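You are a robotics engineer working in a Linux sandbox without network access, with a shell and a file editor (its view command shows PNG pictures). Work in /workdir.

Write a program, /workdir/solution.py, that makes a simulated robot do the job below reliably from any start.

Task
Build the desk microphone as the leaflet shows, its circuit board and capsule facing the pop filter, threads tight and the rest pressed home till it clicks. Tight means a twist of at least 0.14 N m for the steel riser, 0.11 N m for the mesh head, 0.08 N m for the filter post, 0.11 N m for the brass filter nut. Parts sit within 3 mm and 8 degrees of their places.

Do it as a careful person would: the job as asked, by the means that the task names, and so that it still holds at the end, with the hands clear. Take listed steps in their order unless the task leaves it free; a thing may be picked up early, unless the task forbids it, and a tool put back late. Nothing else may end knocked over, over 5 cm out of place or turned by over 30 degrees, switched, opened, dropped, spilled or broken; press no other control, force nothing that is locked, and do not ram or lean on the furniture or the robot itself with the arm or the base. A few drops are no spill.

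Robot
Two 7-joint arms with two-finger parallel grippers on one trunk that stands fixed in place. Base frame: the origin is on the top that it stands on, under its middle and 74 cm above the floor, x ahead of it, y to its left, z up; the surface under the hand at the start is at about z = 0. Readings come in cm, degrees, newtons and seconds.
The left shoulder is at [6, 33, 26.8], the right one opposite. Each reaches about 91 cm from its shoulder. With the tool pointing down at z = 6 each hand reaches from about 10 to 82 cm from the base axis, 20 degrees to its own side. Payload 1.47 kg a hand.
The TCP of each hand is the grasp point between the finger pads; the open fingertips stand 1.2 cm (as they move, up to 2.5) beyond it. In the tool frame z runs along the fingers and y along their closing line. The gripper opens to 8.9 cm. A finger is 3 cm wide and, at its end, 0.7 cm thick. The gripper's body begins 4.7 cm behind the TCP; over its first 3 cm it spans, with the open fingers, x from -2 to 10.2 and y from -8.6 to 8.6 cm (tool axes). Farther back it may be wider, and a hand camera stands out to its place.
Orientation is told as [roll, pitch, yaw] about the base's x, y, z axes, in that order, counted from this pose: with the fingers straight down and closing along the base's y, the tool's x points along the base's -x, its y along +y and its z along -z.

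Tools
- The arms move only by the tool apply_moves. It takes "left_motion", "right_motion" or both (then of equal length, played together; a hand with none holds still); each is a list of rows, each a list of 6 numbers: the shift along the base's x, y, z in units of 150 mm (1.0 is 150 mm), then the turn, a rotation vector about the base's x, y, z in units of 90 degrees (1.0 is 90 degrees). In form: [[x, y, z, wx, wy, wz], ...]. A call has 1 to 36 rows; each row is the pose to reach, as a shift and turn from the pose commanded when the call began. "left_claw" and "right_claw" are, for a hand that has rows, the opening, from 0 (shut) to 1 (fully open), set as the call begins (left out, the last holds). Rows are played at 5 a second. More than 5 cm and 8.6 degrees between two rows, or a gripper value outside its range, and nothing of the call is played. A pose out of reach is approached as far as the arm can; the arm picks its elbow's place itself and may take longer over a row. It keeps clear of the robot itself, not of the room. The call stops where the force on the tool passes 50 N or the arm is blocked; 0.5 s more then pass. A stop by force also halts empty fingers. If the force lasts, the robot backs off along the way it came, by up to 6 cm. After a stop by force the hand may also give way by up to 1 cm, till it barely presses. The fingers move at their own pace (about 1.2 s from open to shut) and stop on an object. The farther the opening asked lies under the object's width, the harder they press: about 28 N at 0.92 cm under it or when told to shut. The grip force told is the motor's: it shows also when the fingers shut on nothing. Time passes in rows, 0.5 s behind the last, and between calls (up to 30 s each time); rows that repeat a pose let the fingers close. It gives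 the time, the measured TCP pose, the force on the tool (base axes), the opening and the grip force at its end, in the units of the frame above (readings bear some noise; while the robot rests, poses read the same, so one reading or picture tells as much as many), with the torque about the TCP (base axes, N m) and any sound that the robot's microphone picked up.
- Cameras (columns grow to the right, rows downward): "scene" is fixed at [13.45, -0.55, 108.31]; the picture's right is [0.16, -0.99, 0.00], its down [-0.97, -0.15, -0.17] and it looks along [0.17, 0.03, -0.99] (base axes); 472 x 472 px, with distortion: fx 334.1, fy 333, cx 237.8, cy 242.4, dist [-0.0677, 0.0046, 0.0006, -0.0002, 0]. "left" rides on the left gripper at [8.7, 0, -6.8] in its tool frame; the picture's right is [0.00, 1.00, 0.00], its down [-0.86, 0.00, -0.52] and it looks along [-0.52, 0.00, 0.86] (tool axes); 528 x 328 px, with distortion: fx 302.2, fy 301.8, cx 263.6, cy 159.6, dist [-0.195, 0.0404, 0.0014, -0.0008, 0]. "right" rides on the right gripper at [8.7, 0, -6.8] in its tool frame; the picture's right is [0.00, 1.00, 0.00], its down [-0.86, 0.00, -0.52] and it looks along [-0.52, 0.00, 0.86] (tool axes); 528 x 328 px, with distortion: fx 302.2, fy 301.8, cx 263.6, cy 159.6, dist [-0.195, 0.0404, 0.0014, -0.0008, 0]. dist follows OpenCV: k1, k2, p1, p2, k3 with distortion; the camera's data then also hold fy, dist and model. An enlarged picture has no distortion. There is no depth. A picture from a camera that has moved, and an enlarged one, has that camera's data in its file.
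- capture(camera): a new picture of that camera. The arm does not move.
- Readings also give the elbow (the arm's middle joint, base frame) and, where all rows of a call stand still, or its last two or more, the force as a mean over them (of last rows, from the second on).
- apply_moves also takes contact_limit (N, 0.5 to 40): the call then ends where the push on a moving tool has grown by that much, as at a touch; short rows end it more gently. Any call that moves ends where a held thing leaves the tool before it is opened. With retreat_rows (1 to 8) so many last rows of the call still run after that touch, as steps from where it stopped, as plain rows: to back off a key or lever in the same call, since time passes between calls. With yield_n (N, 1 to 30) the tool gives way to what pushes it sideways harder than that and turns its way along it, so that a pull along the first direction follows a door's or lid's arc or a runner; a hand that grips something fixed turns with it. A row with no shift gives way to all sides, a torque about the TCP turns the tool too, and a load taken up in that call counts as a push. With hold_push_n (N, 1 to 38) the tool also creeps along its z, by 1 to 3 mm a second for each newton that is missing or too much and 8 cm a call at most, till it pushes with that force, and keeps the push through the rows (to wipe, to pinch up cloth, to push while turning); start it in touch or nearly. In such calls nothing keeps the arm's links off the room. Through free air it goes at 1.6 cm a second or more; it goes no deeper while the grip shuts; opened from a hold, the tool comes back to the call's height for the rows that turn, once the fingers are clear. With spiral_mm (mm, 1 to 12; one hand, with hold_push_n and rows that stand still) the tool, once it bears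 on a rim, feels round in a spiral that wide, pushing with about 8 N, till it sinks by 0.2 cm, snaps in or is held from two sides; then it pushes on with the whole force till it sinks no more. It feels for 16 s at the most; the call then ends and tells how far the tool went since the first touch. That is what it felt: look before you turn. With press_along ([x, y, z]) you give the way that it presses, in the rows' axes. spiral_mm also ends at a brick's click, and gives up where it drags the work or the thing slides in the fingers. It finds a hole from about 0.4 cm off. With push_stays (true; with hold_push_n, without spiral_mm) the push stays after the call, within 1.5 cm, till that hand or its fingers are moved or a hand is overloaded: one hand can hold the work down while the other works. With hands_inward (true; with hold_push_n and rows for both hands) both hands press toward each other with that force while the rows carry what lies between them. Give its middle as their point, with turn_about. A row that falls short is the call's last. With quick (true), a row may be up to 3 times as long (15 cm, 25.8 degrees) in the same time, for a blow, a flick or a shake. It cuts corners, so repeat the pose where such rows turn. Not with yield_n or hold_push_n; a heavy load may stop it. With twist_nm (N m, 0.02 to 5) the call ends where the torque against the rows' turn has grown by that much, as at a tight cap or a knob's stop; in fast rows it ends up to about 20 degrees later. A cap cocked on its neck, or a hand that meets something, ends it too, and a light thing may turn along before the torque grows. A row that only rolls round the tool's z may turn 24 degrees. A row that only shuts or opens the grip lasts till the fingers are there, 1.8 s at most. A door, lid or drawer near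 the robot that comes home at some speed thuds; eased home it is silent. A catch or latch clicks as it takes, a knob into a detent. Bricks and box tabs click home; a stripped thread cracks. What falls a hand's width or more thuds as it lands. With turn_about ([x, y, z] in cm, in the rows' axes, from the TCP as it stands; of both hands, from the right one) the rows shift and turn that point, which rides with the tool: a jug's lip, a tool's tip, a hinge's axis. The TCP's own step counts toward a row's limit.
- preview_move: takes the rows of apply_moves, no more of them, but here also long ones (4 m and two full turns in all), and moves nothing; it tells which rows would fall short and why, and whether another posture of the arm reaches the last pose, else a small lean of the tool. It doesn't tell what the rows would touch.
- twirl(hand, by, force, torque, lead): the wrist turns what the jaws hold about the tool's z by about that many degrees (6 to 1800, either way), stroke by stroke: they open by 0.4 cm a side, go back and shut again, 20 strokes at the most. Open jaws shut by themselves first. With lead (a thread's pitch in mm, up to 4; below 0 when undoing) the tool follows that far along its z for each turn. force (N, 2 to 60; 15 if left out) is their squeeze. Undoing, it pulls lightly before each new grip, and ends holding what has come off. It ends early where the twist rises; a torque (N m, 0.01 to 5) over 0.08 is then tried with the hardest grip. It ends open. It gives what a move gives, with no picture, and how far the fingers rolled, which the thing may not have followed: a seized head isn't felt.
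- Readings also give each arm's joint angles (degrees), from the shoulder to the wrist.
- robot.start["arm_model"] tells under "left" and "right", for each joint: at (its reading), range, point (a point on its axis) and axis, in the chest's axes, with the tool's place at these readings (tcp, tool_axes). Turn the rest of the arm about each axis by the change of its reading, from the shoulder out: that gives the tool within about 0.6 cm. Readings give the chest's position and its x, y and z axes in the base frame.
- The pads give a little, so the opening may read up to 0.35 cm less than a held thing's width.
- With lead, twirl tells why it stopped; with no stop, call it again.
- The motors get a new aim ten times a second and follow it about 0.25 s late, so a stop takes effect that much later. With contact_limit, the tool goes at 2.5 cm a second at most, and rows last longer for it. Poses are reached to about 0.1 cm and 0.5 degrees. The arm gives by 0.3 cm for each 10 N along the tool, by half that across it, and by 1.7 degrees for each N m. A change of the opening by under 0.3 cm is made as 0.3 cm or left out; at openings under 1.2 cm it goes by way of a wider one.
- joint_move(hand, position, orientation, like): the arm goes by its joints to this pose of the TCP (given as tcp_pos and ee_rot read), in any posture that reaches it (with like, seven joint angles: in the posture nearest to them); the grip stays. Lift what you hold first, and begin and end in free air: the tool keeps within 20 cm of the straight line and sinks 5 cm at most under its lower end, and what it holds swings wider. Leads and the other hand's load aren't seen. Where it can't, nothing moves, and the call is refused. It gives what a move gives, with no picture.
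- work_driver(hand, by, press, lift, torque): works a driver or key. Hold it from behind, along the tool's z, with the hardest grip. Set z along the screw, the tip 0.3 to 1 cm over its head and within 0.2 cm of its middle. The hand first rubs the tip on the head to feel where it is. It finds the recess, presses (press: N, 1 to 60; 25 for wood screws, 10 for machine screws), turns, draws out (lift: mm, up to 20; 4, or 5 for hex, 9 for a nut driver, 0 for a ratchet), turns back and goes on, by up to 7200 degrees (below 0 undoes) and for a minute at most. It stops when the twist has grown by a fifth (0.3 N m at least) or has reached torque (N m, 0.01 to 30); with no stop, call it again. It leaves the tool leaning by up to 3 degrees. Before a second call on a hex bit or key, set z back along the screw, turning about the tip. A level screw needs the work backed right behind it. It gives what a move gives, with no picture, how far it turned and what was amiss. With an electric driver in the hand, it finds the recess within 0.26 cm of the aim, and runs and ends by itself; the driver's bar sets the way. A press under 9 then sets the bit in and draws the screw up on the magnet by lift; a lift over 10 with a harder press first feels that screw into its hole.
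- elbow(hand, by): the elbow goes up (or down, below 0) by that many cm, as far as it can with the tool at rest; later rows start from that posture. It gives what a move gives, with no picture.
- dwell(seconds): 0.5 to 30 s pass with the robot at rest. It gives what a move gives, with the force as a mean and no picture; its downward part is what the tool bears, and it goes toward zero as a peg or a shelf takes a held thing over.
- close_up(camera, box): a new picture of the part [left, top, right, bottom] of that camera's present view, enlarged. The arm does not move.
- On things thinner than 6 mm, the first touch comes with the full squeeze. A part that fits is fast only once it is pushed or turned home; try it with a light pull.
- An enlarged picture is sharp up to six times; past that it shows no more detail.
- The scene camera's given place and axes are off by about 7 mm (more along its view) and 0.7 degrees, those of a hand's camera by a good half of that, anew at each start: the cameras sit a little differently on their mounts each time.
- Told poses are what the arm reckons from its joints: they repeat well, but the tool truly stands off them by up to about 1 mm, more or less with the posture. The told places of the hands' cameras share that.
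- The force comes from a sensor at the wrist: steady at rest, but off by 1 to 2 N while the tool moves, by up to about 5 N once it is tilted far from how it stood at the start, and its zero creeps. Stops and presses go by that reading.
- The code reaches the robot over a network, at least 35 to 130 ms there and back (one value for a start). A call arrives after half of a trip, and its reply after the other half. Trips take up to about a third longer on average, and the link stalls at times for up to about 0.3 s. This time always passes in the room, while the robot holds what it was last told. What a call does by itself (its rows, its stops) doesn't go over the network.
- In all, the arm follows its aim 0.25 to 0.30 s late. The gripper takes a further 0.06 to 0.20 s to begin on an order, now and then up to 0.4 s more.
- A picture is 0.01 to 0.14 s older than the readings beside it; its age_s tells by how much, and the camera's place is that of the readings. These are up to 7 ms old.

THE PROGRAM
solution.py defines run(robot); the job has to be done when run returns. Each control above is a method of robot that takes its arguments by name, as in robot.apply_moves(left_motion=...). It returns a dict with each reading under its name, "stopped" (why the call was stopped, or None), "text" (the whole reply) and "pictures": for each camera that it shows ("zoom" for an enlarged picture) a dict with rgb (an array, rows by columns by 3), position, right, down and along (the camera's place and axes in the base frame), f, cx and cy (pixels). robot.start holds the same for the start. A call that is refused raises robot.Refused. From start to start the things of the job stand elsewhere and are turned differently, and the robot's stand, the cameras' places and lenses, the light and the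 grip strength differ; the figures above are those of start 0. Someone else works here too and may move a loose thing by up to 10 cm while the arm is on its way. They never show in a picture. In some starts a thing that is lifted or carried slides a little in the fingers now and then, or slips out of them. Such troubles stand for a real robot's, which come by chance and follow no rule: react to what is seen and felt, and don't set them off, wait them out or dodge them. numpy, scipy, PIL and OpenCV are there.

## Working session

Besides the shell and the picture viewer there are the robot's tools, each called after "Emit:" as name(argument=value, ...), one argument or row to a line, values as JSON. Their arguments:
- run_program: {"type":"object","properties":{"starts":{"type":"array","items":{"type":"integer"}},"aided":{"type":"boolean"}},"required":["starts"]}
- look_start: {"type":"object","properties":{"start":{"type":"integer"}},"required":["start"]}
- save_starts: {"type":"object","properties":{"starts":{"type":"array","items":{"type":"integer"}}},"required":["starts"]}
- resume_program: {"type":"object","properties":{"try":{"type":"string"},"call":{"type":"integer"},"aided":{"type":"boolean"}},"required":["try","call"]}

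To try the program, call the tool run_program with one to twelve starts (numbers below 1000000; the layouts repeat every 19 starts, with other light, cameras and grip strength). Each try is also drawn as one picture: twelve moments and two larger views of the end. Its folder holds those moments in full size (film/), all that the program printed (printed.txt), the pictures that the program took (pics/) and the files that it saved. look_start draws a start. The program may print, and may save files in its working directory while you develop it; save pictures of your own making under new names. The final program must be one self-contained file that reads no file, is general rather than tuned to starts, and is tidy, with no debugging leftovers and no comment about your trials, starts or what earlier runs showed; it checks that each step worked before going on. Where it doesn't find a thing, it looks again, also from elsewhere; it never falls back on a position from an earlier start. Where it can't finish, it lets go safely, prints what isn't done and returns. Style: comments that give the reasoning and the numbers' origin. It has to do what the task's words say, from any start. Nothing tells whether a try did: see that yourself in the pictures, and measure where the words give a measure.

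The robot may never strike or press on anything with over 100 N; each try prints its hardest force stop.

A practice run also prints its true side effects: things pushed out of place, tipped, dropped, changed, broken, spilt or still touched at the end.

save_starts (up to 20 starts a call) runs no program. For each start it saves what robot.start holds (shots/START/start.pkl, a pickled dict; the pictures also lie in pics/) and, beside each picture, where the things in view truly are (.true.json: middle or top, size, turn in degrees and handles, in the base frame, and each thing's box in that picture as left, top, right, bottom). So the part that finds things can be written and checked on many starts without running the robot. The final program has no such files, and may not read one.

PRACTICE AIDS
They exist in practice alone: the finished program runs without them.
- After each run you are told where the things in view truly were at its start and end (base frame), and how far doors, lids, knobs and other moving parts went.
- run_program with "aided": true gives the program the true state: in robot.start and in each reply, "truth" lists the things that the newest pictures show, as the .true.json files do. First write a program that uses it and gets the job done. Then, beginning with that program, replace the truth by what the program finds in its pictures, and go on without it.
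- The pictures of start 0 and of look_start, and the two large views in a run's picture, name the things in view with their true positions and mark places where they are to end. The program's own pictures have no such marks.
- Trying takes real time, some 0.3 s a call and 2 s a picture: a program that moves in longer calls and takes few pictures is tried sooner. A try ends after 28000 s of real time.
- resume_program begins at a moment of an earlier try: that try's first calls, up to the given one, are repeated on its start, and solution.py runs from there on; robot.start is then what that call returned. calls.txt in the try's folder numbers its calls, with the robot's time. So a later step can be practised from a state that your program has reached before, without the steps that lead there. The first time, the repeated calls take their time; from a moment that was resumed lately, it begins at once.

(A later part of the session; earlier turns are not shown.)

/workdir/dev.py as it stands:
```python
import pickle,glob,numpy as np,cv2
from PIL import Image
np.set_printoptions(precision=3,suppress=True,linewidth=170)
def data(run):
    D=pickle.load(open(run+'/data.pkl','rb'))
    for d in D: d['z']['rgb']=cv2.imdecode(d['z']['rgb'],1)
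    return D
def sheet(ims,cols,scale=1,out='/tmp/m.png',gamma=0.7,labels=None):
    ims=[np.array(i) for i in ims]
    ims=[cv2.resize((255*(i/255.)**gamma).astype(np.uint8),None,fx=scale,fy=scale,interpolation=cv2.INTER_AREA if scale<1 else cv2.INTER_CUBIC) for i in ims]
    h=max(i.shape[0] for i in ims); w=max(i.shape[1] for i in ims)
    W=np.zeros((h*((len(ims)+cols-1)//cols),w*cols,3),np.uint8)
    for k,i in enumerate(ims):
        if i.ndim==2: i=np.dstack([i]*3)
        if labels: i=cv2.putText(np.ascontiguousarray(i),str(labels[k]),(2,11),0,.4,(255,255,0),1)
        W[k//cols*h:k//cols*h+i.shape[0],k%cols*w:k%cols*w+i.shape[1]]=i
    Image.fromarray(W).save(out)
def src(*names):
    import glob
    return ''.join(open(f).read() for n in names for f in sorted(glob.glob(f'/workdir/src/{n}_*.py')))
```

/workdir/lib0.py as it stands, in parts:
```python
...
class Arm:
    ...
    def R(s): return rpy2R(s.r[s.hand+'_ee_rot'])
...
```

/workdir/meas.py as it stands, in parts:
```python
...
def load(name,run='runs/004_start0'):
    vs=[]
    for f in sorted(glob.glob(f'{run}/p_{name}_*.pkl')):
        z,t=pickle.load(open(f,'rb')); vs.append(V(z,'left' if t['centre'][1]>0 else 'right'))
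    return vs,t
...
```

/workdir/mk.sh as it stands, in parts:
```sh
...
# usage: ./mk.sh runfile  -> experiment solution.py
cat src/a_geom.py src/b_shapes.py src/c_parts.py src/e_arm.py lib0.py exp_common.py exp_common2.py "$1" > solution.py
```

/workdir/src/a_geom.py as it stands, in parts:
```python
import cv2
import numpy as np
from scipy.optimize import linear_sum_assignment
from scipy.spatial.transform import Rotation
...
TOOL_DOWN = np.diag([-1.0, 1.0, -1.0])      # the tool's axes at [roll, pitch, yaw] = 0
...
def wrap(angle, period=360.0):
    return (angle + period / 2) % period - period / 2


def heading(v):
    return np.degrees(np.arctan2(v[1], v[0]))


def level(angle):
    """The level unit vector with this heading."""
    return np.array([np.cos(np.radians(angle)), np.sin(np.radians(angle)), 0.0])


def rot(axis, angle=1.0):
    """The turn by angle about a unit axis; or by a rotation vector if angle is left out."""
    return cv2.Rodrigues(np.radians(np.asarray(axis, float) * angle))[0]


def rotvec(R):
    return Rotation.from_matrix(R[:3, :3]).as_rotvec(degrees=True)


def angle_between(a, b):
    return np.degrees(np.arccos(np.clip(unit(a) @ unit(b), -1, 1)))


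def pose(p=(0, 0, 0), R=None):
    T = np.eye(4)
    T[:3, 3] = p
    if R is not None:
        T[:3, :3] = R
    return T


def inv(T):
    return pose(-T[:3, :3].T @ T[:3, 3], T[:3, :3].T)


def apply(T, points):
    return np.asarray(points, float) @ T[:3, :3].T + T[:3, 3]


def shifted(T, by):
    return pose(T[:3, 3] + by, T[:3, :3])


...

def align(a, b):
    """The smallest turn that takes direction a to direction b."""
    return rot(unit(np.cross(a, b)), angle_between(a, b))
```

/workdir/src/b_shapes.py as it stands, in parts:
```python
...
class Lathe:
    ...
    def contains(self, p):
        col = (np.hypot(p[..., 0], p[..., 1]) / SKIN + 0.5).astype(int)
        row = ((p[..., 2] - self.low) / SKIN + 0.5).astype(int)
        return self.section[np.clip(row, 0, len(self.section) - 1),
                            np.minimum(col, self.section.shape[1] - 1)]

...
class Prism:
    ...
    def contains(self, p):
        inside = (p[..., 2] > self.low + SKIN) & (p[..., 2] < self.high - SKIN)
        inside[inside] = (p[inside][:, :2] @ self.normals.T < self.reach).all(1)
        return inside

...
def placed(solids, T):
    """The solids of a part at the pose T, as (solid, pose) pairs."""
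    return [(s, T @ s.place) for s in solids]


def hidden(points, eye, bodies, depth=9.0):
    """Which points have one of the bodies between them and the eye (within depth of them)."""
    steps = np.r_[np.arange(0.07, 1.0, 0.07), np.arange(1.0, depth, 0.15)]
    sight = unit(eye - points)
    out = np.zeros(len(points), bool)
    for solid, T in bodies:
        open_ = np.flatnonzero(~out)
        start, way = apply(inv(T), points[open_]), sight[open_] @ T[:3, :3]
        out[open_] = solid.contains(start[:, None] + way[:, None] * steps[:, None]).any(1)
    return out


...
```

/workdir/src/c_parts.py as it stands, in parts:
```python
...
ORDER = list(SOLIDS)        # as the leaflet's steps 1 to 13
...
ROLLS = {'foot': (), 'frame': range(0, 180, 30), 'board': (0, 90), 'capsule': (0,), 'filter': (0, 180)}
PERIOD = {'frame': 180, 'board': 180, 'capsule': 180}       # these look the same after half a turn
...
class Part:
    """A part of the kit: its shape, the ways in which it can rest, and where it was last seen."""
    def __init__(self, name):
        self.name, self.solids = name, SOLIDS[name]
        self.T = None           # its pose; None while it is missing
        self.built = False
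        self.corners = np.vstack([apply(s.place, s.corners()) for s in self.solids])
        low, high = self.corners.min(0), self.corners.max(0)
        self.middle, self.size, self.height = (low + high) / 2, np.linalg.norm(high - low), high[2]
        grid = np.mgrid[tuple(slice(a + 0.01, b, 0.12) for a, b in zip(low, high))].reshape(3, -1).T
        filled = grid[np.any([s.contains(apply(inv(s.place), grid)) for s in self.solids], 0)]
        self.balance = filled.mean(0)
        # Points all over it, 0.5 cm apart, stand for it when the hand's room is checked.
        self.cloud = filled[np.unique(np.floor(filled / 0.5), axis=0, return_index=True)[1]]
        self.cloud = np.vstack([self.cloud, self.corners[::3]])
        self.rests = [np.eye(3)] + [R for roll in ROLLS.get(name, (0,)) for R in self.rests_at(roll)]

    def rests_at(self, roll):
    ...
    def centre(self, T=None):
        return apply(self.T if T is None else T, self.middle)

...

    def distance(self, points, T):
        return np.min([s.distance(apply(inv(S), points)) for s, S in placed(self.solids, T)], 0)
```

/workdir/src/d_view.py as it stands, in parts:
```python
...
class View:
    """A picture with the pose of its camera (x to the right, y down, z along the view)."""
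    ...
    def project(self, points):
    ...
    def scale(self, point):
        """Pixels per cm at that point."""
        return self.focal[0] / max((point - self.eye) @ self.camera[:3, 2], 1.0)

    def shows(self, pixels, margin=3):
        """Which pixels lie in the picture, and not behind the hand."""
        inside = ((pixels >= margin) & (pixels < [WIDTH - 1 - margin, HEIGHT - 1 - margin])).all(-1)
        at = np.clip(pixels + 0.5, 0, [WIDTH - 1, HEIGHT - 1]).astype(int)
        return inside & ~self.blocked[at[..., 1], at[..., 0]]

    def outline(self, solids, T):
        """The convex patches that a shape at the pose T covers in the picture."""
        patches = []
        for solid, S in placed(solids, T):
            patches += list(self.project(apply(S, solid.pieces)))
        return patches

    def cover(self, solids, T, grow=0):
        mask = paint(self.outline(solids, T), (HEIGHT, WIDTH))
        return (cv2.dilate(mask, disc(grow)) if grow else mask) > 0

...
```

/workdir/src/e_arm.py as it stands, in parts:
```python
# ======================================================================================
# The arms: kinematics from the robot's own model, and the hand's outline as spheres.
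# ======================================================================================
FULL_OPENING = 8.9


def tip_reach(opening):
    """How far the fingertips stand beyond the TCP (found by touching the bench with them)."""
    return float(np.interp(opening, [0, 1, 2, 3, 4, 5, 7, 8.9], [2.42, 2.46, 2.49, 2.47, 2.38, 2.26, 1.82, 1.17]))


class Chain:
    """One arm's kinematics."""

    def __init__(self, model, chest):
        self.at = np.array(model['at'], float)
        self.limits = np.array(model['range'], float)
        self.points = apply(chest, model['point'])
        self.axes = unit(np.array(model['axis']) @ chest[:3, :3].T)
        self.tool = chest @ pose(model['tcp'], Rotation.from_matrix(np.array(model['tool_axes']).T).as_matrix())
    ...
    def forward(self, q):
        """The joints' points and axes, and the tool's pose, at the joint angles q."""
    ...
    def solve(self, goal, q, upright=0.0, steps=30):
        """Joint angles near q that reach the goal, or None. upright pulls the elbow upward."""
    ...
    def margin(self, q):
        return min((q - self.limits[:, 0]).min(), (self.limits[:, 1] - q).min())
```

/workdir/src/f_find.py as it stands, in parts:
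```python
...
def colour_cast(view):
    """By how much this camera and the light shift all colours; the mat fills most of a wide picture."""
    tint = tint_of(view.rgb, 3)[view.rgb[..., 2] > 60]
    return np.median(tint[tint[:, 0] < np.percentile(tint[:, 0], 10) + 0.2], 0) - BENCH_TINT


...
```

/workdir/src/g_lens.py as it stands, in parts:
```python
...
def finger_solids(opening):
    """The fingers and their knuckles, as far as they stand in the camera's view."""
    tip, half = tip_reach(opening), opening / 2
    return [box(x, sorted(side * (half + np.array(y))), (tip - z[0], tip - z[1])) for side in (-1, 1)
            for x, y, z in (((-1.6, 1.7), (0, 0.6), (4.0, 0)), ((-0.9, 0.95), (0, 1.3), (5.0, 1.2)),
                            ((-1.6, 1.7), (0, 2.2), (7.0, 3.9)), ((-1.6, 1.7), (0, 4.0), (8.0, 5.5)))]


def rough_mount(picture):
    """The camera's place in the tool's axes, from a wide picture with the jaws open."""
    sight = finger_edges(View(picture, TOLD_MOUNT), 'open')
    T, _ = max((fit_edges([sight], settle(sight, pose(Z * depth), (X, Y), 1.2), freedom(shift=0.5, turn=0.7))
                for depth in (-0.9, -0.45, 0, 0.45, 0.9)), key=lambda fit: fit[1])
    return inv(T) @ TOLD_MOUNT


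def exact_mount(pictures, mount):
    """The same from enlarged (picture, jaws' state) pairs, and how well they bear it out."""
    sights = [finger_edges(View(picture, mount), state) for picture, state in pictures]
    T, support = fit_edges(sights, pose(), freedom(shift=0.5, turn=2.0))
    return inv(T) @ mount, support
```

View /tmp/m.png

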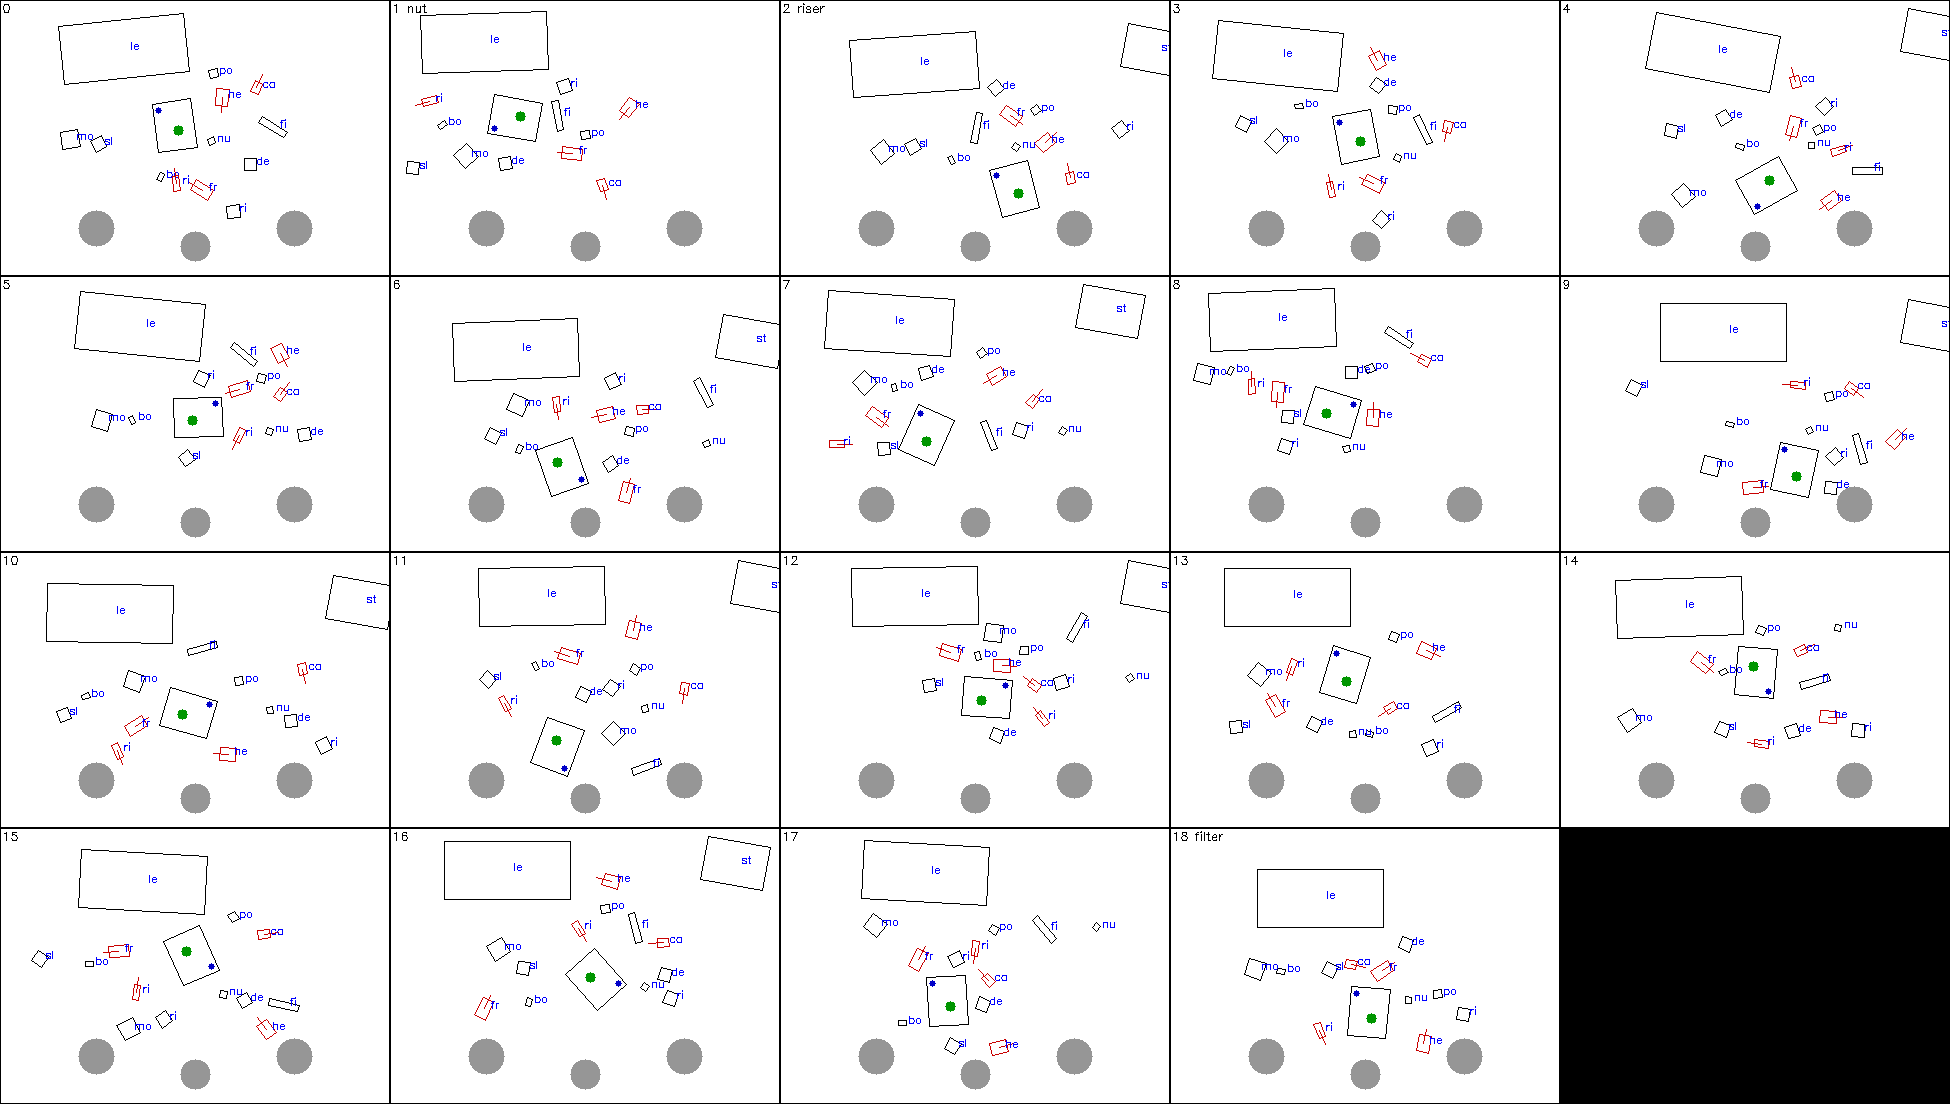

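```bash
cd /workdir && df -h . | tail -1; du -sh runs; cat runs/*/log.txt | grep -o "stopped in row[^']\{0,110\}" | sed 's/[0-9]\+/N/g' | sort | uniq -c | sort -rn | head; cat runs/*/log.txt | grep -o "heard: [a-z ]*" | sort | uniq -c; grep -h "grip" runs/009_start0/log.txt runs/01[0-3]_start0/log.txt | cut -c1-260 | head -12; tail -n 22 runs/026_start0/log.txt | cut -c1-230; python3 - <<'E'
import pickle
s=pickle.load(open('shots/3/start.pkl','rb'))
print(s['chest position'],s['chest axes'],s['arm_model']['left']['point'][0],{k:v for k,v in s['pictures']['left'].items() if k!='rgb'})
for k in range(19):
    s=pickle.load(open(f'shots/{k}/start.pkl','rb')); print(s['chest position'],s['arm_model']['left']['point'][0],s['left_tcp_pos'],s['right_tcp_pos'])
E
```

```text
/dev/vda        252G  1.8G   80G   3% /
345M	runs
      6 stopped in row N (left hand): the force on the tool changed by as much as was asked; the commanded pose now lies on the row
      5 stopped in row N (right hand): the force on the tool changed by as muc ([N.N, N.N, N.N], -N.N, N, [N.N, N.N])
      5 stopped in row N (right hand): the force on the tool changed by as mu ([N.N, N.N, N.N], N.N, N, [N.N, N.N])
      5 stopped in row N (left hand): the force on the tool changed by as muc ([N.N, N.N, N.N], -N.N, N, [N.N, N.N])
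      3 stopped in row N (right hand): the force on the tool changed by as mu ([N.N, N.N, N.N], -N.N, N, [N.N, N.N])
      3 stopped in row N (right hand): the force on the tool changed by as mu ([N.N, -N.N, N.N], -N.N, N, [-N.N, N.N])
      2 stopped in row N (right hand): the torque grew by the amount asked; th ([N.N, N.N, N.N], -N.N, N, [N.N, N.N]) ([N.N, 
      1 stopped in row N (right hand): the torque grew by the amount asked; t ([N.N, N.N, N.N], -N.N, N, [N.N, N.N]) ([N.N, N.
      1 stopped in row N (right hand): the held thing left the tool; the comma ([N.N, N.N, N.N], -N.N, N, [N.N, N.N])
      1 stopped in row N (right hand): the held thing left the tool; the comma ([N.N, -N.N, N.N], N.N, N, [-N.N, N.N]) ([N.N, N
      4 heard: snap 
      1 heard: snap stops so far
grip t=168.6 p=[35.53, 41.64, 2.38] r=[0.0, -0.2, 60.0] F=[0.0, -0.1, 0.5] T=[0.01, -0.01, 0.0] w=5.76 g=27.1 ([35.6, 41.6, 1.3], 99.0, 0, [0.0, 2.5])
grip t=204.8 p=[17.36, -4.24, 3.1] r=[0.3, -30.1, -122.1] F=[-0.2, -0.1, 0.2] T=[0.03, -0.04, -0.01] w=0.0 g=20.2 ([18.4, -11.0, 1.9], -164.0, 90, [-0.4, 4.2])
grip t=241.7 p=[18.46, -11.12, 6.19] r=[0.2, 0.1, -164.0] F=[-0.1, 0.2, 5.9] T=[-0.01, 0.03, 0.0] w=0.0 g=22.6 ([18.0, -9.5, 1.9], -165.0, 90, [-0.4, 4.2])
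grip t=283.2 p=[22.91, 11.44, 4.96] r=[-0.1, 0.1, 153.1] F=[-0.1, -0.2, 0.1] T=[0.04, -0.01, 0.01] w=0.68 g=27.8 ([22.9, 11.4, 2.0], -117.0, 0, [0.0, 4.0])
grip t=218.5 p=[20.56, -10.36, 3.1] r=[0.1, -30.0, 15.9] F=[-0.1, -0.4, 0.0] T=[0.05, 0.01, 0.04] w=0.0 g=23.0 ([17.3, -11.0, 1.9], -165.0, 90, [-0.4, 4.2])
STOP grip frame
grip t=227.7 p=[19.02, -13.16, 3.07] r=[-0.4, -29.9, -73.8] F=[-0.1, -0.3, 0.5] T=[0.05, 0.02, -0.01] w=3.84 g=26.8 ([18.3, -11.0, 1.9], -165.0, 90, [-0.4, 4.2])
grip t=258.5 p=[33.1, 19.9, 5.46] r=[0.2, 0.0, -91.0] F=[-0.3, -0.5, 0.1] T=[0.06, -0.04, 0.0] w=3.2 g=28.3 stops so far: 1, the hardest at 50 N ([33.1, 20.0, 3.3], -91.0, 0, [0.0, 6.6])
grip t=295.0 p=[22.84, 11.43, 4.99] r=[-0.2, 0.1, 152.8] F=[-0.2, 0.0, 0.4] T=[0.02, -0.03, 0.01] w=0.68 g=27.8 stops so far: 1, the hardest at 50 N ([22.9, 11.4, 2.0], -117.0, 0, [0.0, 4.0])
s19 t=244.5 p=[45.29, 12.12, 18.18] r=[-0.1, 0.4, -116.6] F=[0.8, -0.1, -0.1] T=[0.1, 0.02, 0.0] w=1.96 g=27.8 ([45.3, 12.1, 15.8], -6.0, 0, [15.1, 16.5]) ([44.6, 7.9, 17.3], -11.0, 7, [12.9, 21.7])
s20 t=248.9 p=[45.26, 12.11, 18.14] r=[0.0, 0.2, -117.5] F=[0.6, -0.4, 0.0] T=[0.08, 0.01, 0.01] w=2.08 g=27.5 ([45.3, 12.1, 15.8], -76.0, 0, [15.1, 16.5]) ([44.6, 7.9, 17.3], -11.0, 6, [12.9, 21.7])
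s21 t=254.2 p=[45.27, 12.13, 18.22] r=[0.0, 0.3, -117.0] F=[1.8, 1.6, 0.0] T=[0.16, -0.07, 0.03] w=1.96 g=27.9 ([45.3, 12.1, 15.8], -141.0, 0, [15.1, 16.5]) ([44.7, 8.0, 17.4], -10.0, 6, [13.0, 21.7])
s22 t=258.8 p=[45.25, 12.06, 18.13] r=[0.0, 0.3, -116.6] F=[-0.2, -0.2, 0.2] T=[0.07, -0.04, 0.02] w=2.08 g=27.8 ([45.3, 12.1, 15.7], 149.0, 0, [15.0, 16.4]) ([44.7, 8.0, 17.4], -9.0, 5, [13.1, 21.7])
s23 t=263.3 p=[45.29, 12.14, 18.12] r=[-0.2, 0.2, -117.2] F=[-0.2, -0.6, -0.1] T=[0.08, -0.04, 0.0] w=1.96 g=27.8 ([45.3, 12.1, 15.7], 84.0, 0, [15.0, 16.4]) ([44.8, 8.0, 17.4], -9.0, 4, [13.2, 21.7])
s24 t=267.9 p=[45.26, 12.12, 18.09] r=[0.0, 0.5, -117.2] F=[2.8, 1.9, -0.3] T=[0.1, -0.04, 0.03] w=2.08 g=27.9 ([45.3, 12.1, 15.7], 14.0, 0, [15.0, 16.4]) ([44.7, 8.0, 17.5], -9.0, 4, [13.2, 21.7])
s25 t=272.5 p=[45.25, 12.07, 18.04] r=[-0.1, 0.3, -116.8] F=[0.3, -0.4, 0.2] T=[0.09, -0.02, 0.0] w=1.96 g=28.2 ([45.3, 12.1, 15.7], -51.0, 0, [15.0, 16.4]) ([44.9, 8.1, 17.5], -7.0, 3, [13.3, 21.7])
s26 t=277.2 p=[45.26, 12.11, 18.04] r=[0.1, 0.2, -117.2] F=[0.2, -0.2, -0.2] T=[0.06, 0.01, 0.0] w=2.08 g=27.9 ([45.3, 12.1, 15.7], -121.0, 0, [15.0, 16.4]) ([44.8, 8.1, 17.5], -8.0, 3, [13.4, 21.7])
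s27 t=281.6 p=[45.26, 12.05, 18.12] r=[-0.3, 0.3, -116.7] F=[-0.2, -0.5, 0.7] T=[0.07, 0.0, 0.01] w=1.96 g=28.1 ([45.3, 12.1, 15.7], 174.0, 0, [15.0, 16.4]) ([45.0, 8.1, 17.6], -6.0, 2, [13.5, 21.6])
s28 t=286.2 p=[45.29, 12.16, 18.04] r=[-0.1, 0.2, -116.9] F=[-0.1, -0.3, 0.1] T=[0.07, -0.03, 0.0] w=2.08 g=27.8 ([45.3, 12.1, 15.7], 104.0, 0, [15.0, 16.4]) ([45.0, 8.1, 17.6], -6.0, 2, [13.6, 21.6])
s29 t=290.9 p=[45.28, 12.09, 18.09] r=[-0.1, 0.3, -117.1] F=[-0.1, -0.2, 0.8] T=[0.1, -0.07, 0.0] w=1.96 g=28.0 ([45.3, 12.1, 15.6], 39.0, 0, [14.9, 16.3]) ([45.1, 8.2, 17.6], -5.0, 1, [13.7, 21.6])
s30 t=295.7 p=[45.28, 12.13, 17.9] r=[0.1, 0.2, -117.0] F=[0.1, -0.4, 0.3] T=[0.05, -0.05, 0.02] w=2.08 g=27.9 ([45.3, 12.1, 15.6], -31.0, 0, [14.9, 16.3]) ([45.1, 8.2, 17.7], -4.0, 0, [13.8, 21.6])
s31 t=300.2 p=[45.27, 12.13, 18.04] r=[-0.1, 0.2, -97.1] F=[0.2, -0.4, 0.1] T=[0.07, -0.01, -0.01] w=1.96 g=27.9 stopped in row 6 (right hand): the torque grew by the amount asked; th ([45.3, 12.1, 15.6], -76.0, 0, [14.9, 16.3]) (
creep t=301.1 p=[45.27, 12.13, 18.04] r=[-0.1, 0.1, -99.8] F=[-0.4, -0.4, 0.3] T=[0.08, -0.06, 0.05] w=1.96 g=27.6 ([45.3, 12.1, 15.6], -79.0, 0, [14.9, 16.3]) ([45.2, 8.2, 17.7], -2.0, 0, [13.8, 21.6]) ([45.3, 12.1, 8.8], -81.0, 
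creep t=301.9 p=[45.27, 12.14, 18.04] r=[-0.1, 0.1, -102.9] F=[-0.1, -0.5, -0.2] T=[0.03, -0.08, 0.06] w=1.96 g=28.2 ([45.3, 12.1, 15.6], -82.0, 0, [14.9, 16.3]) ([45.2, 8.2, 17.7], -2.0, 0, [13.8, 21.6]) ([45.3, 12.1, 8.8], -81.0
creep t=302.7 p=[45.27, 12.14, 18.04] r=[-0.1, 0.1, -105.7] F=[0.0, -0.6, 0.1] T=[0.08, -0.04, 0.06] w=1.96 g=27.7 ([45.3, 12.1, 15.6], -84.0, 0, [14.9, 16.3]) ([45.2, 8.2, 17.7], -2.0, 0, [13.8, 21.6]) ([45.3, 12.1, 8.8], -81.0, 
creep t=303.5 p=[45.27, 12.14, 18.04] r=[-0.1, 0.1, -108.9] F=[0.0, -0.5, 0.5] T=[0.07, 0.0, 0.08] w=1.96 g=27.8 ([45.3, 12.1, 15.6], -88.0, 0, [14.9, 16.3]) ([45.2, 8.2, 17.7], -2.0, 0, [13.8, 21.6]) ([45.3, 12.1, 8.8], -81.0, 0,
creep t=304.3 p=[45.3, 12.13, 18.05] r=[-0.1, 0.1, -111.7] F=[-0.1, -0.3, 0.0] T=[0.06, -0.09, 0.08] w=1.96 g=28.2 ([45.3, 12.1, 15.6], -90.0, 0, [14.9, 16.3]) ([45.2, 8.2, 17.7], -2.0, 0, [13.8, 21.6]) ([45.3, 12.1, 8.8], -81.0, 
creep t=305.2 p=[45.3, 12.13, 18.05] r=[-0.1, 0.1, -114.9] F=[-0.1, -0.5, 0.3] T=[0.05, 0.0, 0.09] w=1.96 g=27.6 ([45.3, 12.1, 15.6], -93.0, 0, [14.9, 16.3]) ([45.2, 8.2, 17.7], -2.0, 0, [13.8, 21.6]) ([45.3, 12.1, 8.8], -81.0, 0,
creep t=306.0 p=[45.3, 12.13, 18.05] r=[-0.1, 0.1, -117.6] F=[0.0, -0.2, 0.2] T=[0.05, -0.04, 0.12] w=1.96 g=27.8 ([45.3, 12.1, 15.6], -96.0, 0, [14.9, 16.3]) ([45.2, 8.2, 17.7], -2.0, 0, [13.8, 21.6]) ([45.3, 12.1, 8.8], -81.0, 0
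released t=308.6 p=[45.26, 12.16, 24.05] r=[-0.1, 0.2, -118.0] F=[-0.1, -0.2, 0.2] T=[0.05, -0.04, 0.02] w=2.96 g=0.1 ([45.3, 12.1, 15.6], -96.0, 0, [14.9, 16.3]) ([40.1, 6.7, 1.4], 8.0, 0, [0.0, 2.7])
end t=308.6 p=[45.26, 12.16, 24.05] r=[-0.1, 0.2, -118.0] F=[-0.1, -0.2, 0.2] T=[0.05, -0.04, 0.02] w=2.96 g=0.1 ([45.2, 8.2, 17.7], -2.0, 0, [13.8, 21.6])
[0.0, 0.01, 26.79] [[1.0, -0.0002, 0.0], [0.0002, 1.0, 0.0], [0.0, 0.0, 1.0]] [6.0, 33.0, 0.0] {'position': array([28.62, 11.47, 37.5 ]), 'right': array([ 1.e-03,  1.e+00, -1.e-04]), 'down': array([ 8.556e-01, -8.000e-04,  5.177e-01]), 'along': array([ 5.177e-01, -6.000e-04, -8.556e-01]), 'f': 302.2, 'cx': 263.6, 'cy': 159.6, 'fy': 301.8, 'dist': array([-0.195 ,  0.0404,  0.0014, -0.0008,  0.    ]), 'model': 'radial', 'age_s': 0.05}
[-0.01, 0.01, 26.81] [6.0, 33.0, 0.0] [35.04, 17.51, 32.59] [43.08, -16.93, 26.28]
[0.0, 0.01, 26.81] [6.0, 33.0, 0.0] [36.18, 28.81, 34.41] [38.88, -4.54, 29.59]
[0.01, 0.01, 26.8] [6.0, 33.0, 0.0] [39.07, -2.9, 33.36] [37.5, -48.51, 30.94]
[0.0, 0.01, 26.79] [6.0, 33.0, 0.0] [37.45, 11.46, 30.79] [35.61, -16.2, 33.12]
[0.0, -0.01, 26.81] [6.0, 33.0, 0.0] [45.65, 7.8, 24.06] [42.92, -33.13, 29.75]
[0.02, 0.0, 26.8] [6.0, 33.0, 0.0] [43.89, 14.68, 28.89] [42.07, -19.25, 25.38]
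[0.01, 0.0, 26.81] [6.0, 33.0, 0.0] [37.38, 11.76, 33.57] [39.76, -23.6, 27.09]
[0.0, -0.0, 26.81] [6.0, 33.0, 0.0] [34.47, 18.57, 34.81] [42.58, -18.15, 26.37]
[0.02, 0.02, 26.8] [6.0, 33.0, 0.0] [41.4, 37.81, 27.27] [46.26, 1.78, 33.82]
[-0.01, -0.01, 26.8] [6.0, 33.0, 0.0] [46.2, -0.74, 28.35] [37.2, -50.79, 31.78]
[-0.01, 0.01, 26.79] [6.0, 33.0, 0.0] [50.11, 3.17, 29.48] [49.78, -43.06, 29.2]
[0.0, -0.01, 26.79] [6.0, 33.0, 0.0] [45.65, 7.66, 25.17] [42.56, -32.25, 25.45]
[-0.0, 0.01, 26.81] [6.0, 33.0, 0.0] [46.29, -0.12, 33.1] [42.53, -41.34, 25.14]
[-0.0, 0.02, 26.79] [6.0, 33.0, 0.0] [40.86, 21.74, 27.15] [37.91, -9.82, 31.95]
[0.01, -0.02, 26.79] [6.0, 33.0, 0.0] [37.14, 12.5, 33.35] [37.48, -27.13, 33.7]
[-0.0, 0.02, 26.78] [6.0, 33.0, 0.0] [42.3, 18.76, 28.93] [37.33, -11.93, 32.62]
[-0.01, -0.0, 26.81] [6.0, 33.0, 0.0] [49.86, 9.58, 24.74] [42.28, -32.58, 29.04]
[-0.01, 0.01, 26.81] [6.0, 33.0, 0.0] [42.15, 19.11, 26.45] [43.6, -15.54, 26.54]
[0.0, 0.01, 26.8] [6.0, 33.0, 0.0] [42.98, 17.17, 27.05] [36.24, -14.83, 34.41]
```

```bash
cd /workdir && sed -i '/linear_sum_assignment/d' src/a_geom.py && python3 - <<'E'
import re
p='src/a_geom.py'; s=open(p).read()
s=s.replace("import cv2\nimport numpy as np\n","import copy\nfrom collections import namedtuple\n\nimport cv2\nimport numpy as np\nfrom scipy.ndimage import binary_erosion\n")
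s=s.replace('''def align(a, b):''','''def tool_axes(yaw, pitch=0):
    """The tool's axes with the jaws level. A positive pitch lifts the camera's side."""
    return rot(Z, yaw) @ rot(Y, pitch) @ TOOL_DOWN


def yaw_of(T):
    return heading(T[:3, 1]) - 90


def way(A, B, step=3.0, swing=7.5, long_way=False):
    """Poses on the straight line from A to B, at most step and swing apart. The turn about the
    vertical is kept apart from the rest, so that level jaws stay level; it may go the long way round."""
    yaw = wrap(yaw_of(B) - yaw_of(A))
    yaw -= 360 * np.sign(yaw) * long_way
    rest, shift = rotvec((rot(Z, yaw) @ A[:3, :3]).T @ B[:3, :3]), B[:3, 3] - A[:3, 3]
    count = int(np.ceil(max(np.linalg.norm(shift) / step, (abs(yaw) + np.linalg.norm(rest)) / swing) - 1e-3))
    return [pose(A[:3, 3] + shift * s, rot(Z, yaw * s) @ A[:3, :3] @ rot(rest * s))
            for s in np.arange(1, count + 1) / max(count, 1)]


def apart(A, B):
    """The shift and the turn between two poses."""
    return np.linalg.norm(A[:3, 3] - B[:3, 3]), np.linalg.norm(rotvec(A[:3, :3] @ B[:3, :3].T))


def align(a, b):''')
open(p,'w').write(s)
p='src/b_shapes.py'; s=open(p).read()
s=s.replace('''def hidden(points''','''def moved(solids, T):
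    """Copies of the solids that stand at the pose T."""
    copies = [copy.copy(solid) for solid in solids]
    for solid in copies:
        solid.place = T @ solid.place
    return copies


def hidden(points''')
open(p,'w').write(s)
p='src/c_parts.py'; s=open(p).read()
s=s.replace("""        self.T = None           # its pose; None while it is missing
        self.built = False
""","""        self.T = None           # its pose; None while it is missing
        self.merit = 0.0        # how well a picture showed it there
        self.last_seen = None   # where to begin looking for it
""")
s=s.replace("""        filled = grid[np.any([s.contains(apply(inv(s.place), grid)) for s in self.solids], 0)]
        self.balance = filled.mean(0)
        # Points all over it, 0.5 cm apart, stand for it when the hand's room is checked.
        self.cloud = filled[np.unique(np.floor(filled / 0.5), axis=0, return_index=True)[1]]
        self.cloud = np.vstack([self.cloud, self.corners[::3]])
""","""        filled = grid[np.any([s.contains(apply(inv(s.place), grid)) for s in self.solids], 0)]
        self.balance = filled.mean(0)
        self.points = np.vstack([filled, self.corners])
        # Points all over it, 0.6 cm apart, stand for it when the hand's room is checked.
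        self.cloud = np.vstack([filled[np.unique(np.floor(filled / 0.6), axis=0, return_index=True)[1]], self.corners])
        self.cloud = self.cloud[np.unique(np.round(self.cloud / 0.25), axis=0, return_index=True)[1]]
""")
s=s.replace('''

    def distance(self, points, T):
        return np.min([s.distance(apply(inv(S), points)) for s, S in placed(self.solids, T)], 0)
''','''

    def spins(self):
        """The turns about its own axis that leave it as it was."""
        step = PERIOD.get(self.name, 360 if self.name in ROLLS else 15)
        return [pose(R=rot(Z, angle)) for angle in range(0, 360, step)]

    def lose(self):
        self.last_seen, self.T = self.centre(), None
''')
open(p,'w').write(s)
p='src/b_shapes.py'; s=open(p).read()
s=re.sub(r"    def distance\(self, p\):\n(        .*\n)+\n","",s)
open(p,'w').write(s)
E
cat > src/h_hand.py <<'E'
# ======================================================================================
# One hand: its moves, its readings and its camera.
# ======================================================================================
GIVE = np.array([0.015, 0.015, 0.03])       # cm for each N, across the upright tool and along it


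class Setback(Exception):
    """Something didn't go as planned. The step is begun again from what is then seen."""


Load = namedtuple('Load', 'part G width')   # a held part, its pose in the tool's axes, and the jaws' opening


class Hand:
    def __init__(self, robot, side):
        self.robot, self.side = robot, side
        self.outward = 1 if side == 'left' else -1
        self.chain = Chain(robot.start['arm_model'][side],
                           pose(robot.start['chest position'], np.array(robot.start['chest axes']).T))
        self.lens = View(robot.start['pictures'][side], pose())
        self.mount, self.cast = None, None      # see calibrate
        self.bias = np.zeros(3)
        self.load, self.parked, self.sounds = None, False, ''
        self.read(robot.start)

    def read(self, reply):
        told = {key[len(self.side) + 1:]: value for key, value in reply.items() if key.startswith(self.side)}
        self.T = pose(told['tcp_pos'] + self.bias,
                      Rotation.from_euler('xyz', told['ee_rot'], degrees=True).as_matrix() @ TOOL_DOWN)
        self.q, self.opening = np.array(told['joint angles'], float), told['width']
        self.force, self.torque = np.array(told['contact_force'], float), np.array(told['torque'], float)
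        self.sounds += ' '.join(line for line in reply['text'].split('\n') if line.startswith('heard'))
        if self.load and self.opening < 0.5 * self.load.width:
            part, self.load = self.load.part, None
            part.last_seen = self.T[:3, 3]
            raise Setback(f'the {part.name} slipped out of the fingers')

    @property
    def height(self):
        return self.T[2, 3]

    # ---- moves
    def follow(self, poses, opening=None, **options):
        """Plays the poses as rows. Returns whether a limit among the options ended them early."""
        self.parked = False
        poses = list(poses) or [self.T]
        if opening is not None:
            options[self.side + '_claw'] = float(np.clip(opening / FULL_OPENING, 0, 1))
        while poses:
            # A call's turns are told from its first pose, so they have to stay under half a turn.
            turning = np.cumsum([apart(A, B)[1] for A, B in zip([self.T] + poses, poses[:36])])
            count = max(1, int((turning < 165).sum()))
            rows = [np.r_[(T[:3, 3] - self.T[:3, 3]) / 15, rotvec(T[:3, :3] @ self.T[:3, :3].T) / 90].round(5).tolist()
                    for T in poses[:count]]
            goal, poses = poses[count - 1], poses[count:]
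            reply = self.call('apply_moves', **{self.side + '_motion': rows}, **options)
            if reply['stopped'] and {'contact_limit', 'twist_nm', 'hold_push_n'} & set(options):
                return True
            shift, turn = apart(self.T, goal)
            if reply['stopped'] or turn > 5 or (shift > 1.5 and 'hold_push_n' not in options):
                raise Setback(f"the {self.side} arm didn't get to where it was sent")
        return False

    def call(self, control, **arguments):
        try:
            reply = getattr(self.robot, control)(**arguments)
        except self.robot.Refused as refusal:
            raise Setback(f'a move of the {self.side} arm was refused ({refusal})') from None
        self.read(reply)
        return reply

    def go(self, T, opening=None, step=3.0, **options):
        return self.follow(way(self.T, T, step), opening, **options)

    def rise(self, by, step=3.0, **options):
        return self.go(shifted(self.T, by * Z), step=step, **options)

    def jaws(self, opening):
        self.follow([self.T], opening)

    def push(self, force, **options):
        self.follow([self.T] * 6, hold_push_n=force, **options)

    def ease(self, zero, ways=(1, 1, 1)):
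        """Lets the arm's spring go slack in these directions; zero is the force read in free air."""
        self.follow([shifted(self.T, (self.force - zero) * GIVE * ways)] * 2)

    def jump(self, T, q):
        """To the pose T by the joints, in the posture q. Only for an empty hand, high over the bench."""
        self.parked = False
        angles = Rotation.from_matrix(T[:3, :3] @ TOOL_DOWN).as_euler('xyz', degrees=True)
        self.call('joint_move', hand=self.side, position=T[:3, 3].tolist(), orientation=angles.tolist(), like=q.tolist())
        if apart(self.T, T)[0] > 1.5:
            raise Setback(f"the {self.side} arm didn't get to where it was sent")

    def postures(self, T):
        """The elbow-up postures that reach T, those far from the joints' limits first."""
        base = -self.outward * heading(T[:3, 3] - self.chain.shoulder)
        wrist = wrap(-180 + self.outward * yaw_of(T) + base)
        wrists = [wrist] + [wrist - 360 * np.sign(wrist)] * int(abs(wrist) > 150)
        found = [self.chain.solve(T, [base, -20, 0, 130, 0, 80, q7], 0.5, 60) for q7 in wrists]
        return sorted((q for q in found if q is not None and self.chain.margin(q) > JOINT_MARGIN),
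                      key=lambda q: -self.chain.margin(q))

    # ---- pictures
    def wide(self):
        return self.robot.capture(camera=self.side)['pictures'][self.side]

    def enlarged(self, points, margin):
        """An enlarged picture of these points (given in the camera's axes) and a margin round them."""
        pixels = self.lens.project(points)
        low, high = pixels.min(0), pixels.max(0)
        half = (high - low) / 2 + margin * self.lens.scale(np.mean(points, 0))
        half = np.array([WIDTH, HEIGHT]) / 2 * np.clip(max(2 * half / [WIDTH, HEIGHT]), 1 / 6, 1)     # sharp up to 6 times
        middle = np.clip((low + high) / 2, half, [WIDTH, HEIGHT] - half)
        frame = np.r_[middle - half, middle + half].round().astype(int).tolist()
        return self.robot.close_up(camera=self.side, box=frame)['pictures']['zoom']

    def view(self, points=None, margin=1.0):
        """A new picture, wide or enlarged round the points."""
        picture = self.wide() if points is None else self.enlarged(apply(inv(self.T @ self.mount), points), margin)
        axes = Rotation.from_matrix(np.array([picture[key] for key in ('right', 'down', 'along')]).T).as_matrix()
        # The camera's told place is steadier than the TCP's reading, so the tool's pose is taken from it.
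        T = pose(picture['position'], axes) @ inv(TOLD_MOUNT)
        self.bias += 0.3 * (T - self.T)[:3, 3]
        self.T = T
        view = View(picture, T @ self.mount)
        view.blocked = view.cover(finger_solids(self.opening), T, 0.01 * view.focal[0])
        return view

    def calibrate(self):
        """Works out the camera's true place from the fingers, seen open and shut against the bench."""
        self.jaws(FULL_OPENING)
        mount, pictures = rough_mount(self.wide()), []
        for state, side in (('open', (1, 1, 1)), ('open', (1, -1, 1)), ('shut', None)):
            ends = np.reshape(FINGER_EDGES[state], (-1, 3))
            if state == 'shut':
                self.follow([self.T] * 2, 0)
            points = ends * side if side else np.vstack([ends, ends * [1, -1, 1]])
            pictures.append((self.enlarged(apply(inv(mount), points), 0.6), state))
        self.jaws(FULL_OPENING)
        self.mount, support = exact_mount(pictures, mount)
        self.cast = colour_cast(self.view())
        return support > 0.6


E
python3 - <<'E'
p='/workdir/src/e_arm.py'; s=open(p).read()
s=s.replace("# The arms: kinematics from the robot's own model, and the hand's outline as spheres.","# The arms: kinematics from the robot's own model, and the hand's outline.")
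s=s.replace("FULL_OPENING = 8.9\n","FULL_OPENING = 8.9\nJOINT_MARGIN = 6.0      # degrees: the robot's choice of posture differs from Chain's by about 2\n")
s=s.replace('''class Chain:''','''def hand_boxes(opening, load=None):
    """The hand as boxes in the tool's axes, alike on both sides of y: rows of low corner, high corner
    and rounding. The sizes were felt out by touching the bench with the tool tilted all ways."""
    tip, half = tip_reach(opening), opening / 2
    boxes = [[-1.55, half, tip - 4.0, 1.55, half + 0.6, tip, 0],            # fingertip
             [-1.5, half, tip - 5.0, 1.5, half + 1.4, tip - 0.95, 0],       # finger
             [-1.7, half, tip - 7.0, 1.7, half + 2.4, tip - 3.9, 0],        # linkage
             [-1.7, half, tip - 8.0, 1.7, half + 4.0, tip - 5.5, 0],
             [-1.7, 0, -9.0, 1.7, min(half + 5.2, 8.6), -4.2, 0],           # knuckle
             [-2.0, 0, -8.0, 2.0, 5.3, -4.7, 0],                            # body
             [-1.75, 0, -15.0, 1.75, 3.3, -8.0, 2.0],
             [-5.55, 0, -15.0, 0, 1.65, -8.4, 0],                           # cable guard
             [3.0, 0, -10.0, 9.8, 1.0, -7.8, 1.6],                          # camera
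             [0, 0, -27.0, 0, 0, -15.0, 4.2]]                               # wrist
    if load:
        corners = apply(load.G, load.part.corners)
        corners[:, 1] = np.abs(corners[:, 1])
        boxes.append([*(corners.min(0) * [1, 0, 1]), *corners.max(0), 0])
    return np.array(boxes)


class Chain:''')
open(p,'w').write(s)
E
cat > src/i_room.py <<'E'
# ======================================================================================
# What stands in the hand's way, as balls: rows of x, y, z and radius.
# ======================================================================================
ROOMY = 4.0         # cm: a gap counts no more for being wider than this
CELL = 1.5          # cm: the grid on which the leaflet, the bin and the like are mapped
HIGH = 36.0         # the TCP's height for free moves: 10 cm over the tallest thing, the leaflet


def balls(points, radius):
    return np.c_[points, np.full(len(points), radius)]


def rod(a, b, radius):
    return balls(np.linspace(a, b, int(np.linalg.norm(np.subtract(a, b)) / (0.6 * radius)) + 2), radius)


# The scene camera's mast: foot, bracket and pole, measured in pictures.
MAST = np.vstack([rod((0, 0, 0), (0, 0, 4), 5.5), rod((-9, 0, 8), (5, 0, 8), 4.0), rod((0, 0, 10), (-6, 0, 70), 3.0)])


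class Clutter:
    """The space ahead of the robot counts as filled until the bench has been seen through it."""

    def __init__(self):
        self.cells = np.moveaxis(np.mgrid[26:86:CELL, -75:76:CELL, 1:28:CELL], 0, -1)
        self.filled = np.ones(self.cells.shape[:3], bool)
        self.balls = np.zeros((0, 4))

    def carve(self, view, free):
        pixels = view.project(self.cells[self.filled])
        seen = view.shows(pixels)
        seen[seen] = free[tuple(pixels[seen].round().astype(int).T[::-1])]
        self.filled[self.filled] = ~seen
        self.balls = balls(self.cells[self.filled & ~binary_erosion(self.filled, border_value=1)], 0.8 * CELL)


def gap(T, boxes, things):
    """The least distance between a hand at the pose T and the things."""
    local = (things[:, :3] - T[:3, 3]) @ T[:3, :3]
    local[:, 1] = np.abs(local[:, 1])
    low, high, rounding = boxes[:, :3], boxes[:, 3:6], boxes[:, 6:]
    outside = np.maximum((low - rounding).min(0) - local, local - (high + rounding).max(0)).max(1)
    near = outside < things[:, 3] + ROOMY
    if not near.any():
        return ROOMY
    outside = np.maximum(np.maximum(low[:, None] - local[near], local[near] - high[:, None]), 0)
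    return min(ROOMY, (np.linalg.norm(outside, axis=2) - rounding - things[near, 3]).min())


def headroom(T, boxes):
    """How high over the bench the hand's lowest point is."""
    up = T[2, :3]
    sides = np.minimum(boxes[:, :3] * up, boxes[:, 3:6] * up)
    sides[:, 1] = -boxes[:, 4] * abs(up[1])
    return T[2, 3] + (sides.sum(1) - boxes[:, 6]).min()


def is_clear(poses, boxes, things, least=0.2):
    """Whether a way keeps its distance: the least at its ends, and up to 1.5 cm between them."""
    for k in np.argsort(np.abs(np.arange(len(poses)) - len(poses) / 2)):
        to_end = min(np.linalg.norm(poses[k][:3, 3] - end[:3, 3]) for end in (poses[0], poses[-1]))
        wanted = min(1.5, least + 0.1 * to_end)
        if headroom(poses[k], boxes) < wanted - 0.4 or gap(poses[k], boxes, things) < wanted:
            return False
    return True


def traced(chain, q, poses, things):
    """The posture after following the poses from q; None if the arm can't, or its forearm has no room."""
    things = things[things[:, 2] + things[:, 3] > 4]
    for T in poses[::2] + poses[-1:]:
        before, q = q, chain.solve(T, q)
        if q is None or chain.margin(q) < JOINT_MARGIN or np.abs(q - before).max() > 45:
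            return None
        joints = chain.forward(q)[0]
        forearm = np.vstack([np.linspace(joints[3], joints[4], 6)[2:], joints[6] - 9 * T[:3, 2]])
        if forearm[:, 2].min() < 8 or (np.linalg.norm(things[:, None, :3] - forearm, axis=2).min(1) - things[:, 3]).min() < 6:
            return None
    return q


E
python3 - <<'E'
import sys; sys.path.insert(0,'/workdir')
from dev import *
exec(src('a','b','c','d','e'))
import pickle,time
s=pickle.load(open('/workdir/shots/0/start.pkl','rb'))
for h,sg in(('left',1),('right',-1)):
    ch=Chain(s['arm_model'][h],pose([0,0,26.81]))
    for p,yaw in (((40,33*sg,10),0),((40,33*sg,10),90),((40,33*sg,10),180),((40,0,10),90),((40,0,10),180)):
        T=pose(p,tool_axes(yaw)); b=-sg*heading(np.array(p)-ch.shoulder); t=time.time()
        q=ch.solve(T,[b,-20,0,130,0,80,0],.5,60); print(h,p,yaw,q.round(0),wrap(-180+sg*yaw+b),round(time.time()-t,4))
    print(ch.forward(q)[0])
for n in ORDER:
    t=time.time(); P=Part(n); print(n,len(P.points),len(P.cloud),P.balance,[int(angle_between(R[:,2],Z)) for R in P.rests],round(time.time()-t,2))
E
```

```text
left (40, 33, 10) 0 [   4.  -12.   -4.  153.   -1.   39. -179.] -180.0 0.0033
left (40, 33, 10) 90 [  3. -12.  -3. 154.  -1.  39. -89.] -90.0 0.0025
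left (40, 33, 10) 180 [ -0. -12.  -0. 154.   0.  39.  -0.] 0.0 0.0009
left (40, 0, 10) 90 [ 46.  11.  -2. 126.   1.  43. -46.] -45.85509739626673 0.0012
left (40, 0, 10) 180 [ 42.  11.   2. 126.  -1.  43.  45.] 44.14490260373327 0.0008
[[ 6.    33.    26.81 ]
 [ 6.    33.    26.81 ]
 [10.195 29.226 55.568]
 [13.889 25.639 54.558]
 [34.567  5.373 34.695]
 [34.567  5.373 34.695]
 [39.989  0.026 24.994]]
right (40, -33, 10) 0 [   4.  -12.   -4.  154.   -1.   39. -179.] -180.0 0.0031
right (40, -33, 10) 90 [ -3. -12.   3. 154.   1.  39.  89.] 90.0 0.0018
right (40, -33, 10) 180 [ -0. -12.  -0. 154.   0.  39.  -0.] 0.0 0.0012
right (40, 0, 10) 90 [ 42.  11.   2. 126.  -1.  43. 135.] 134.14490260373327 0.0017
right (40, 0, 10) 180 [ 42.  11.   2. 126.  -1.  43.  45.] 44.14490260373327 0.0008
[[  6.    -33.     26.81 ]
 [  6.    -33.     26.81 ]
 [ 10.196 -29.229  55.563]
 [ 13.891 -25.633  54.549]
 [ 34.578  -5.372  34.69 ]
 [ 34.578  -5.372  34.69 ]
 [ 39.996  -0.033  24.994]]
foot 105913 1268 [2.182 0.621 0.907] [0] 0.16
riser 8601 248 [0.003 0.003 2.309] [0, 90] 0.01
mount 24089 471 [ 0.    -0.     0.906] [0, 179, 90] 0.02
frame 17060 359 [0.009 0.023 1.499] [0, 90, 90, 90, 90, 90, 90] 0.02
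board 1398 64 [0.    0.03  1.511] [0, 98, 90] 0.0
sleeve 9731 348 [-0.03 -0.03  2.53] [0, 90] 0.01
deck 10384 300 [0.005 0.005 1.004] [0, 147] 0.01
capsule 4545 233 [ 0.008 -0.003  1.95 ] [0, 98, 179] 0.0
ring 1336 127 [0.014 0.014 0.31 ] [0] 0.0
head 11722 460 [0.012 0.012 3.155] [0, 179, 90] 0.01
post 11816 247 [0.007 0.007 5.062] [0, 93] 0.01
filter 15399 415 [ 0.    -4.109  1.832] [0, 96, 96] 0.01
nut 2274 145 [0.007 0.007 0.8  ] [0, 179, 57, 90] 0.0
```

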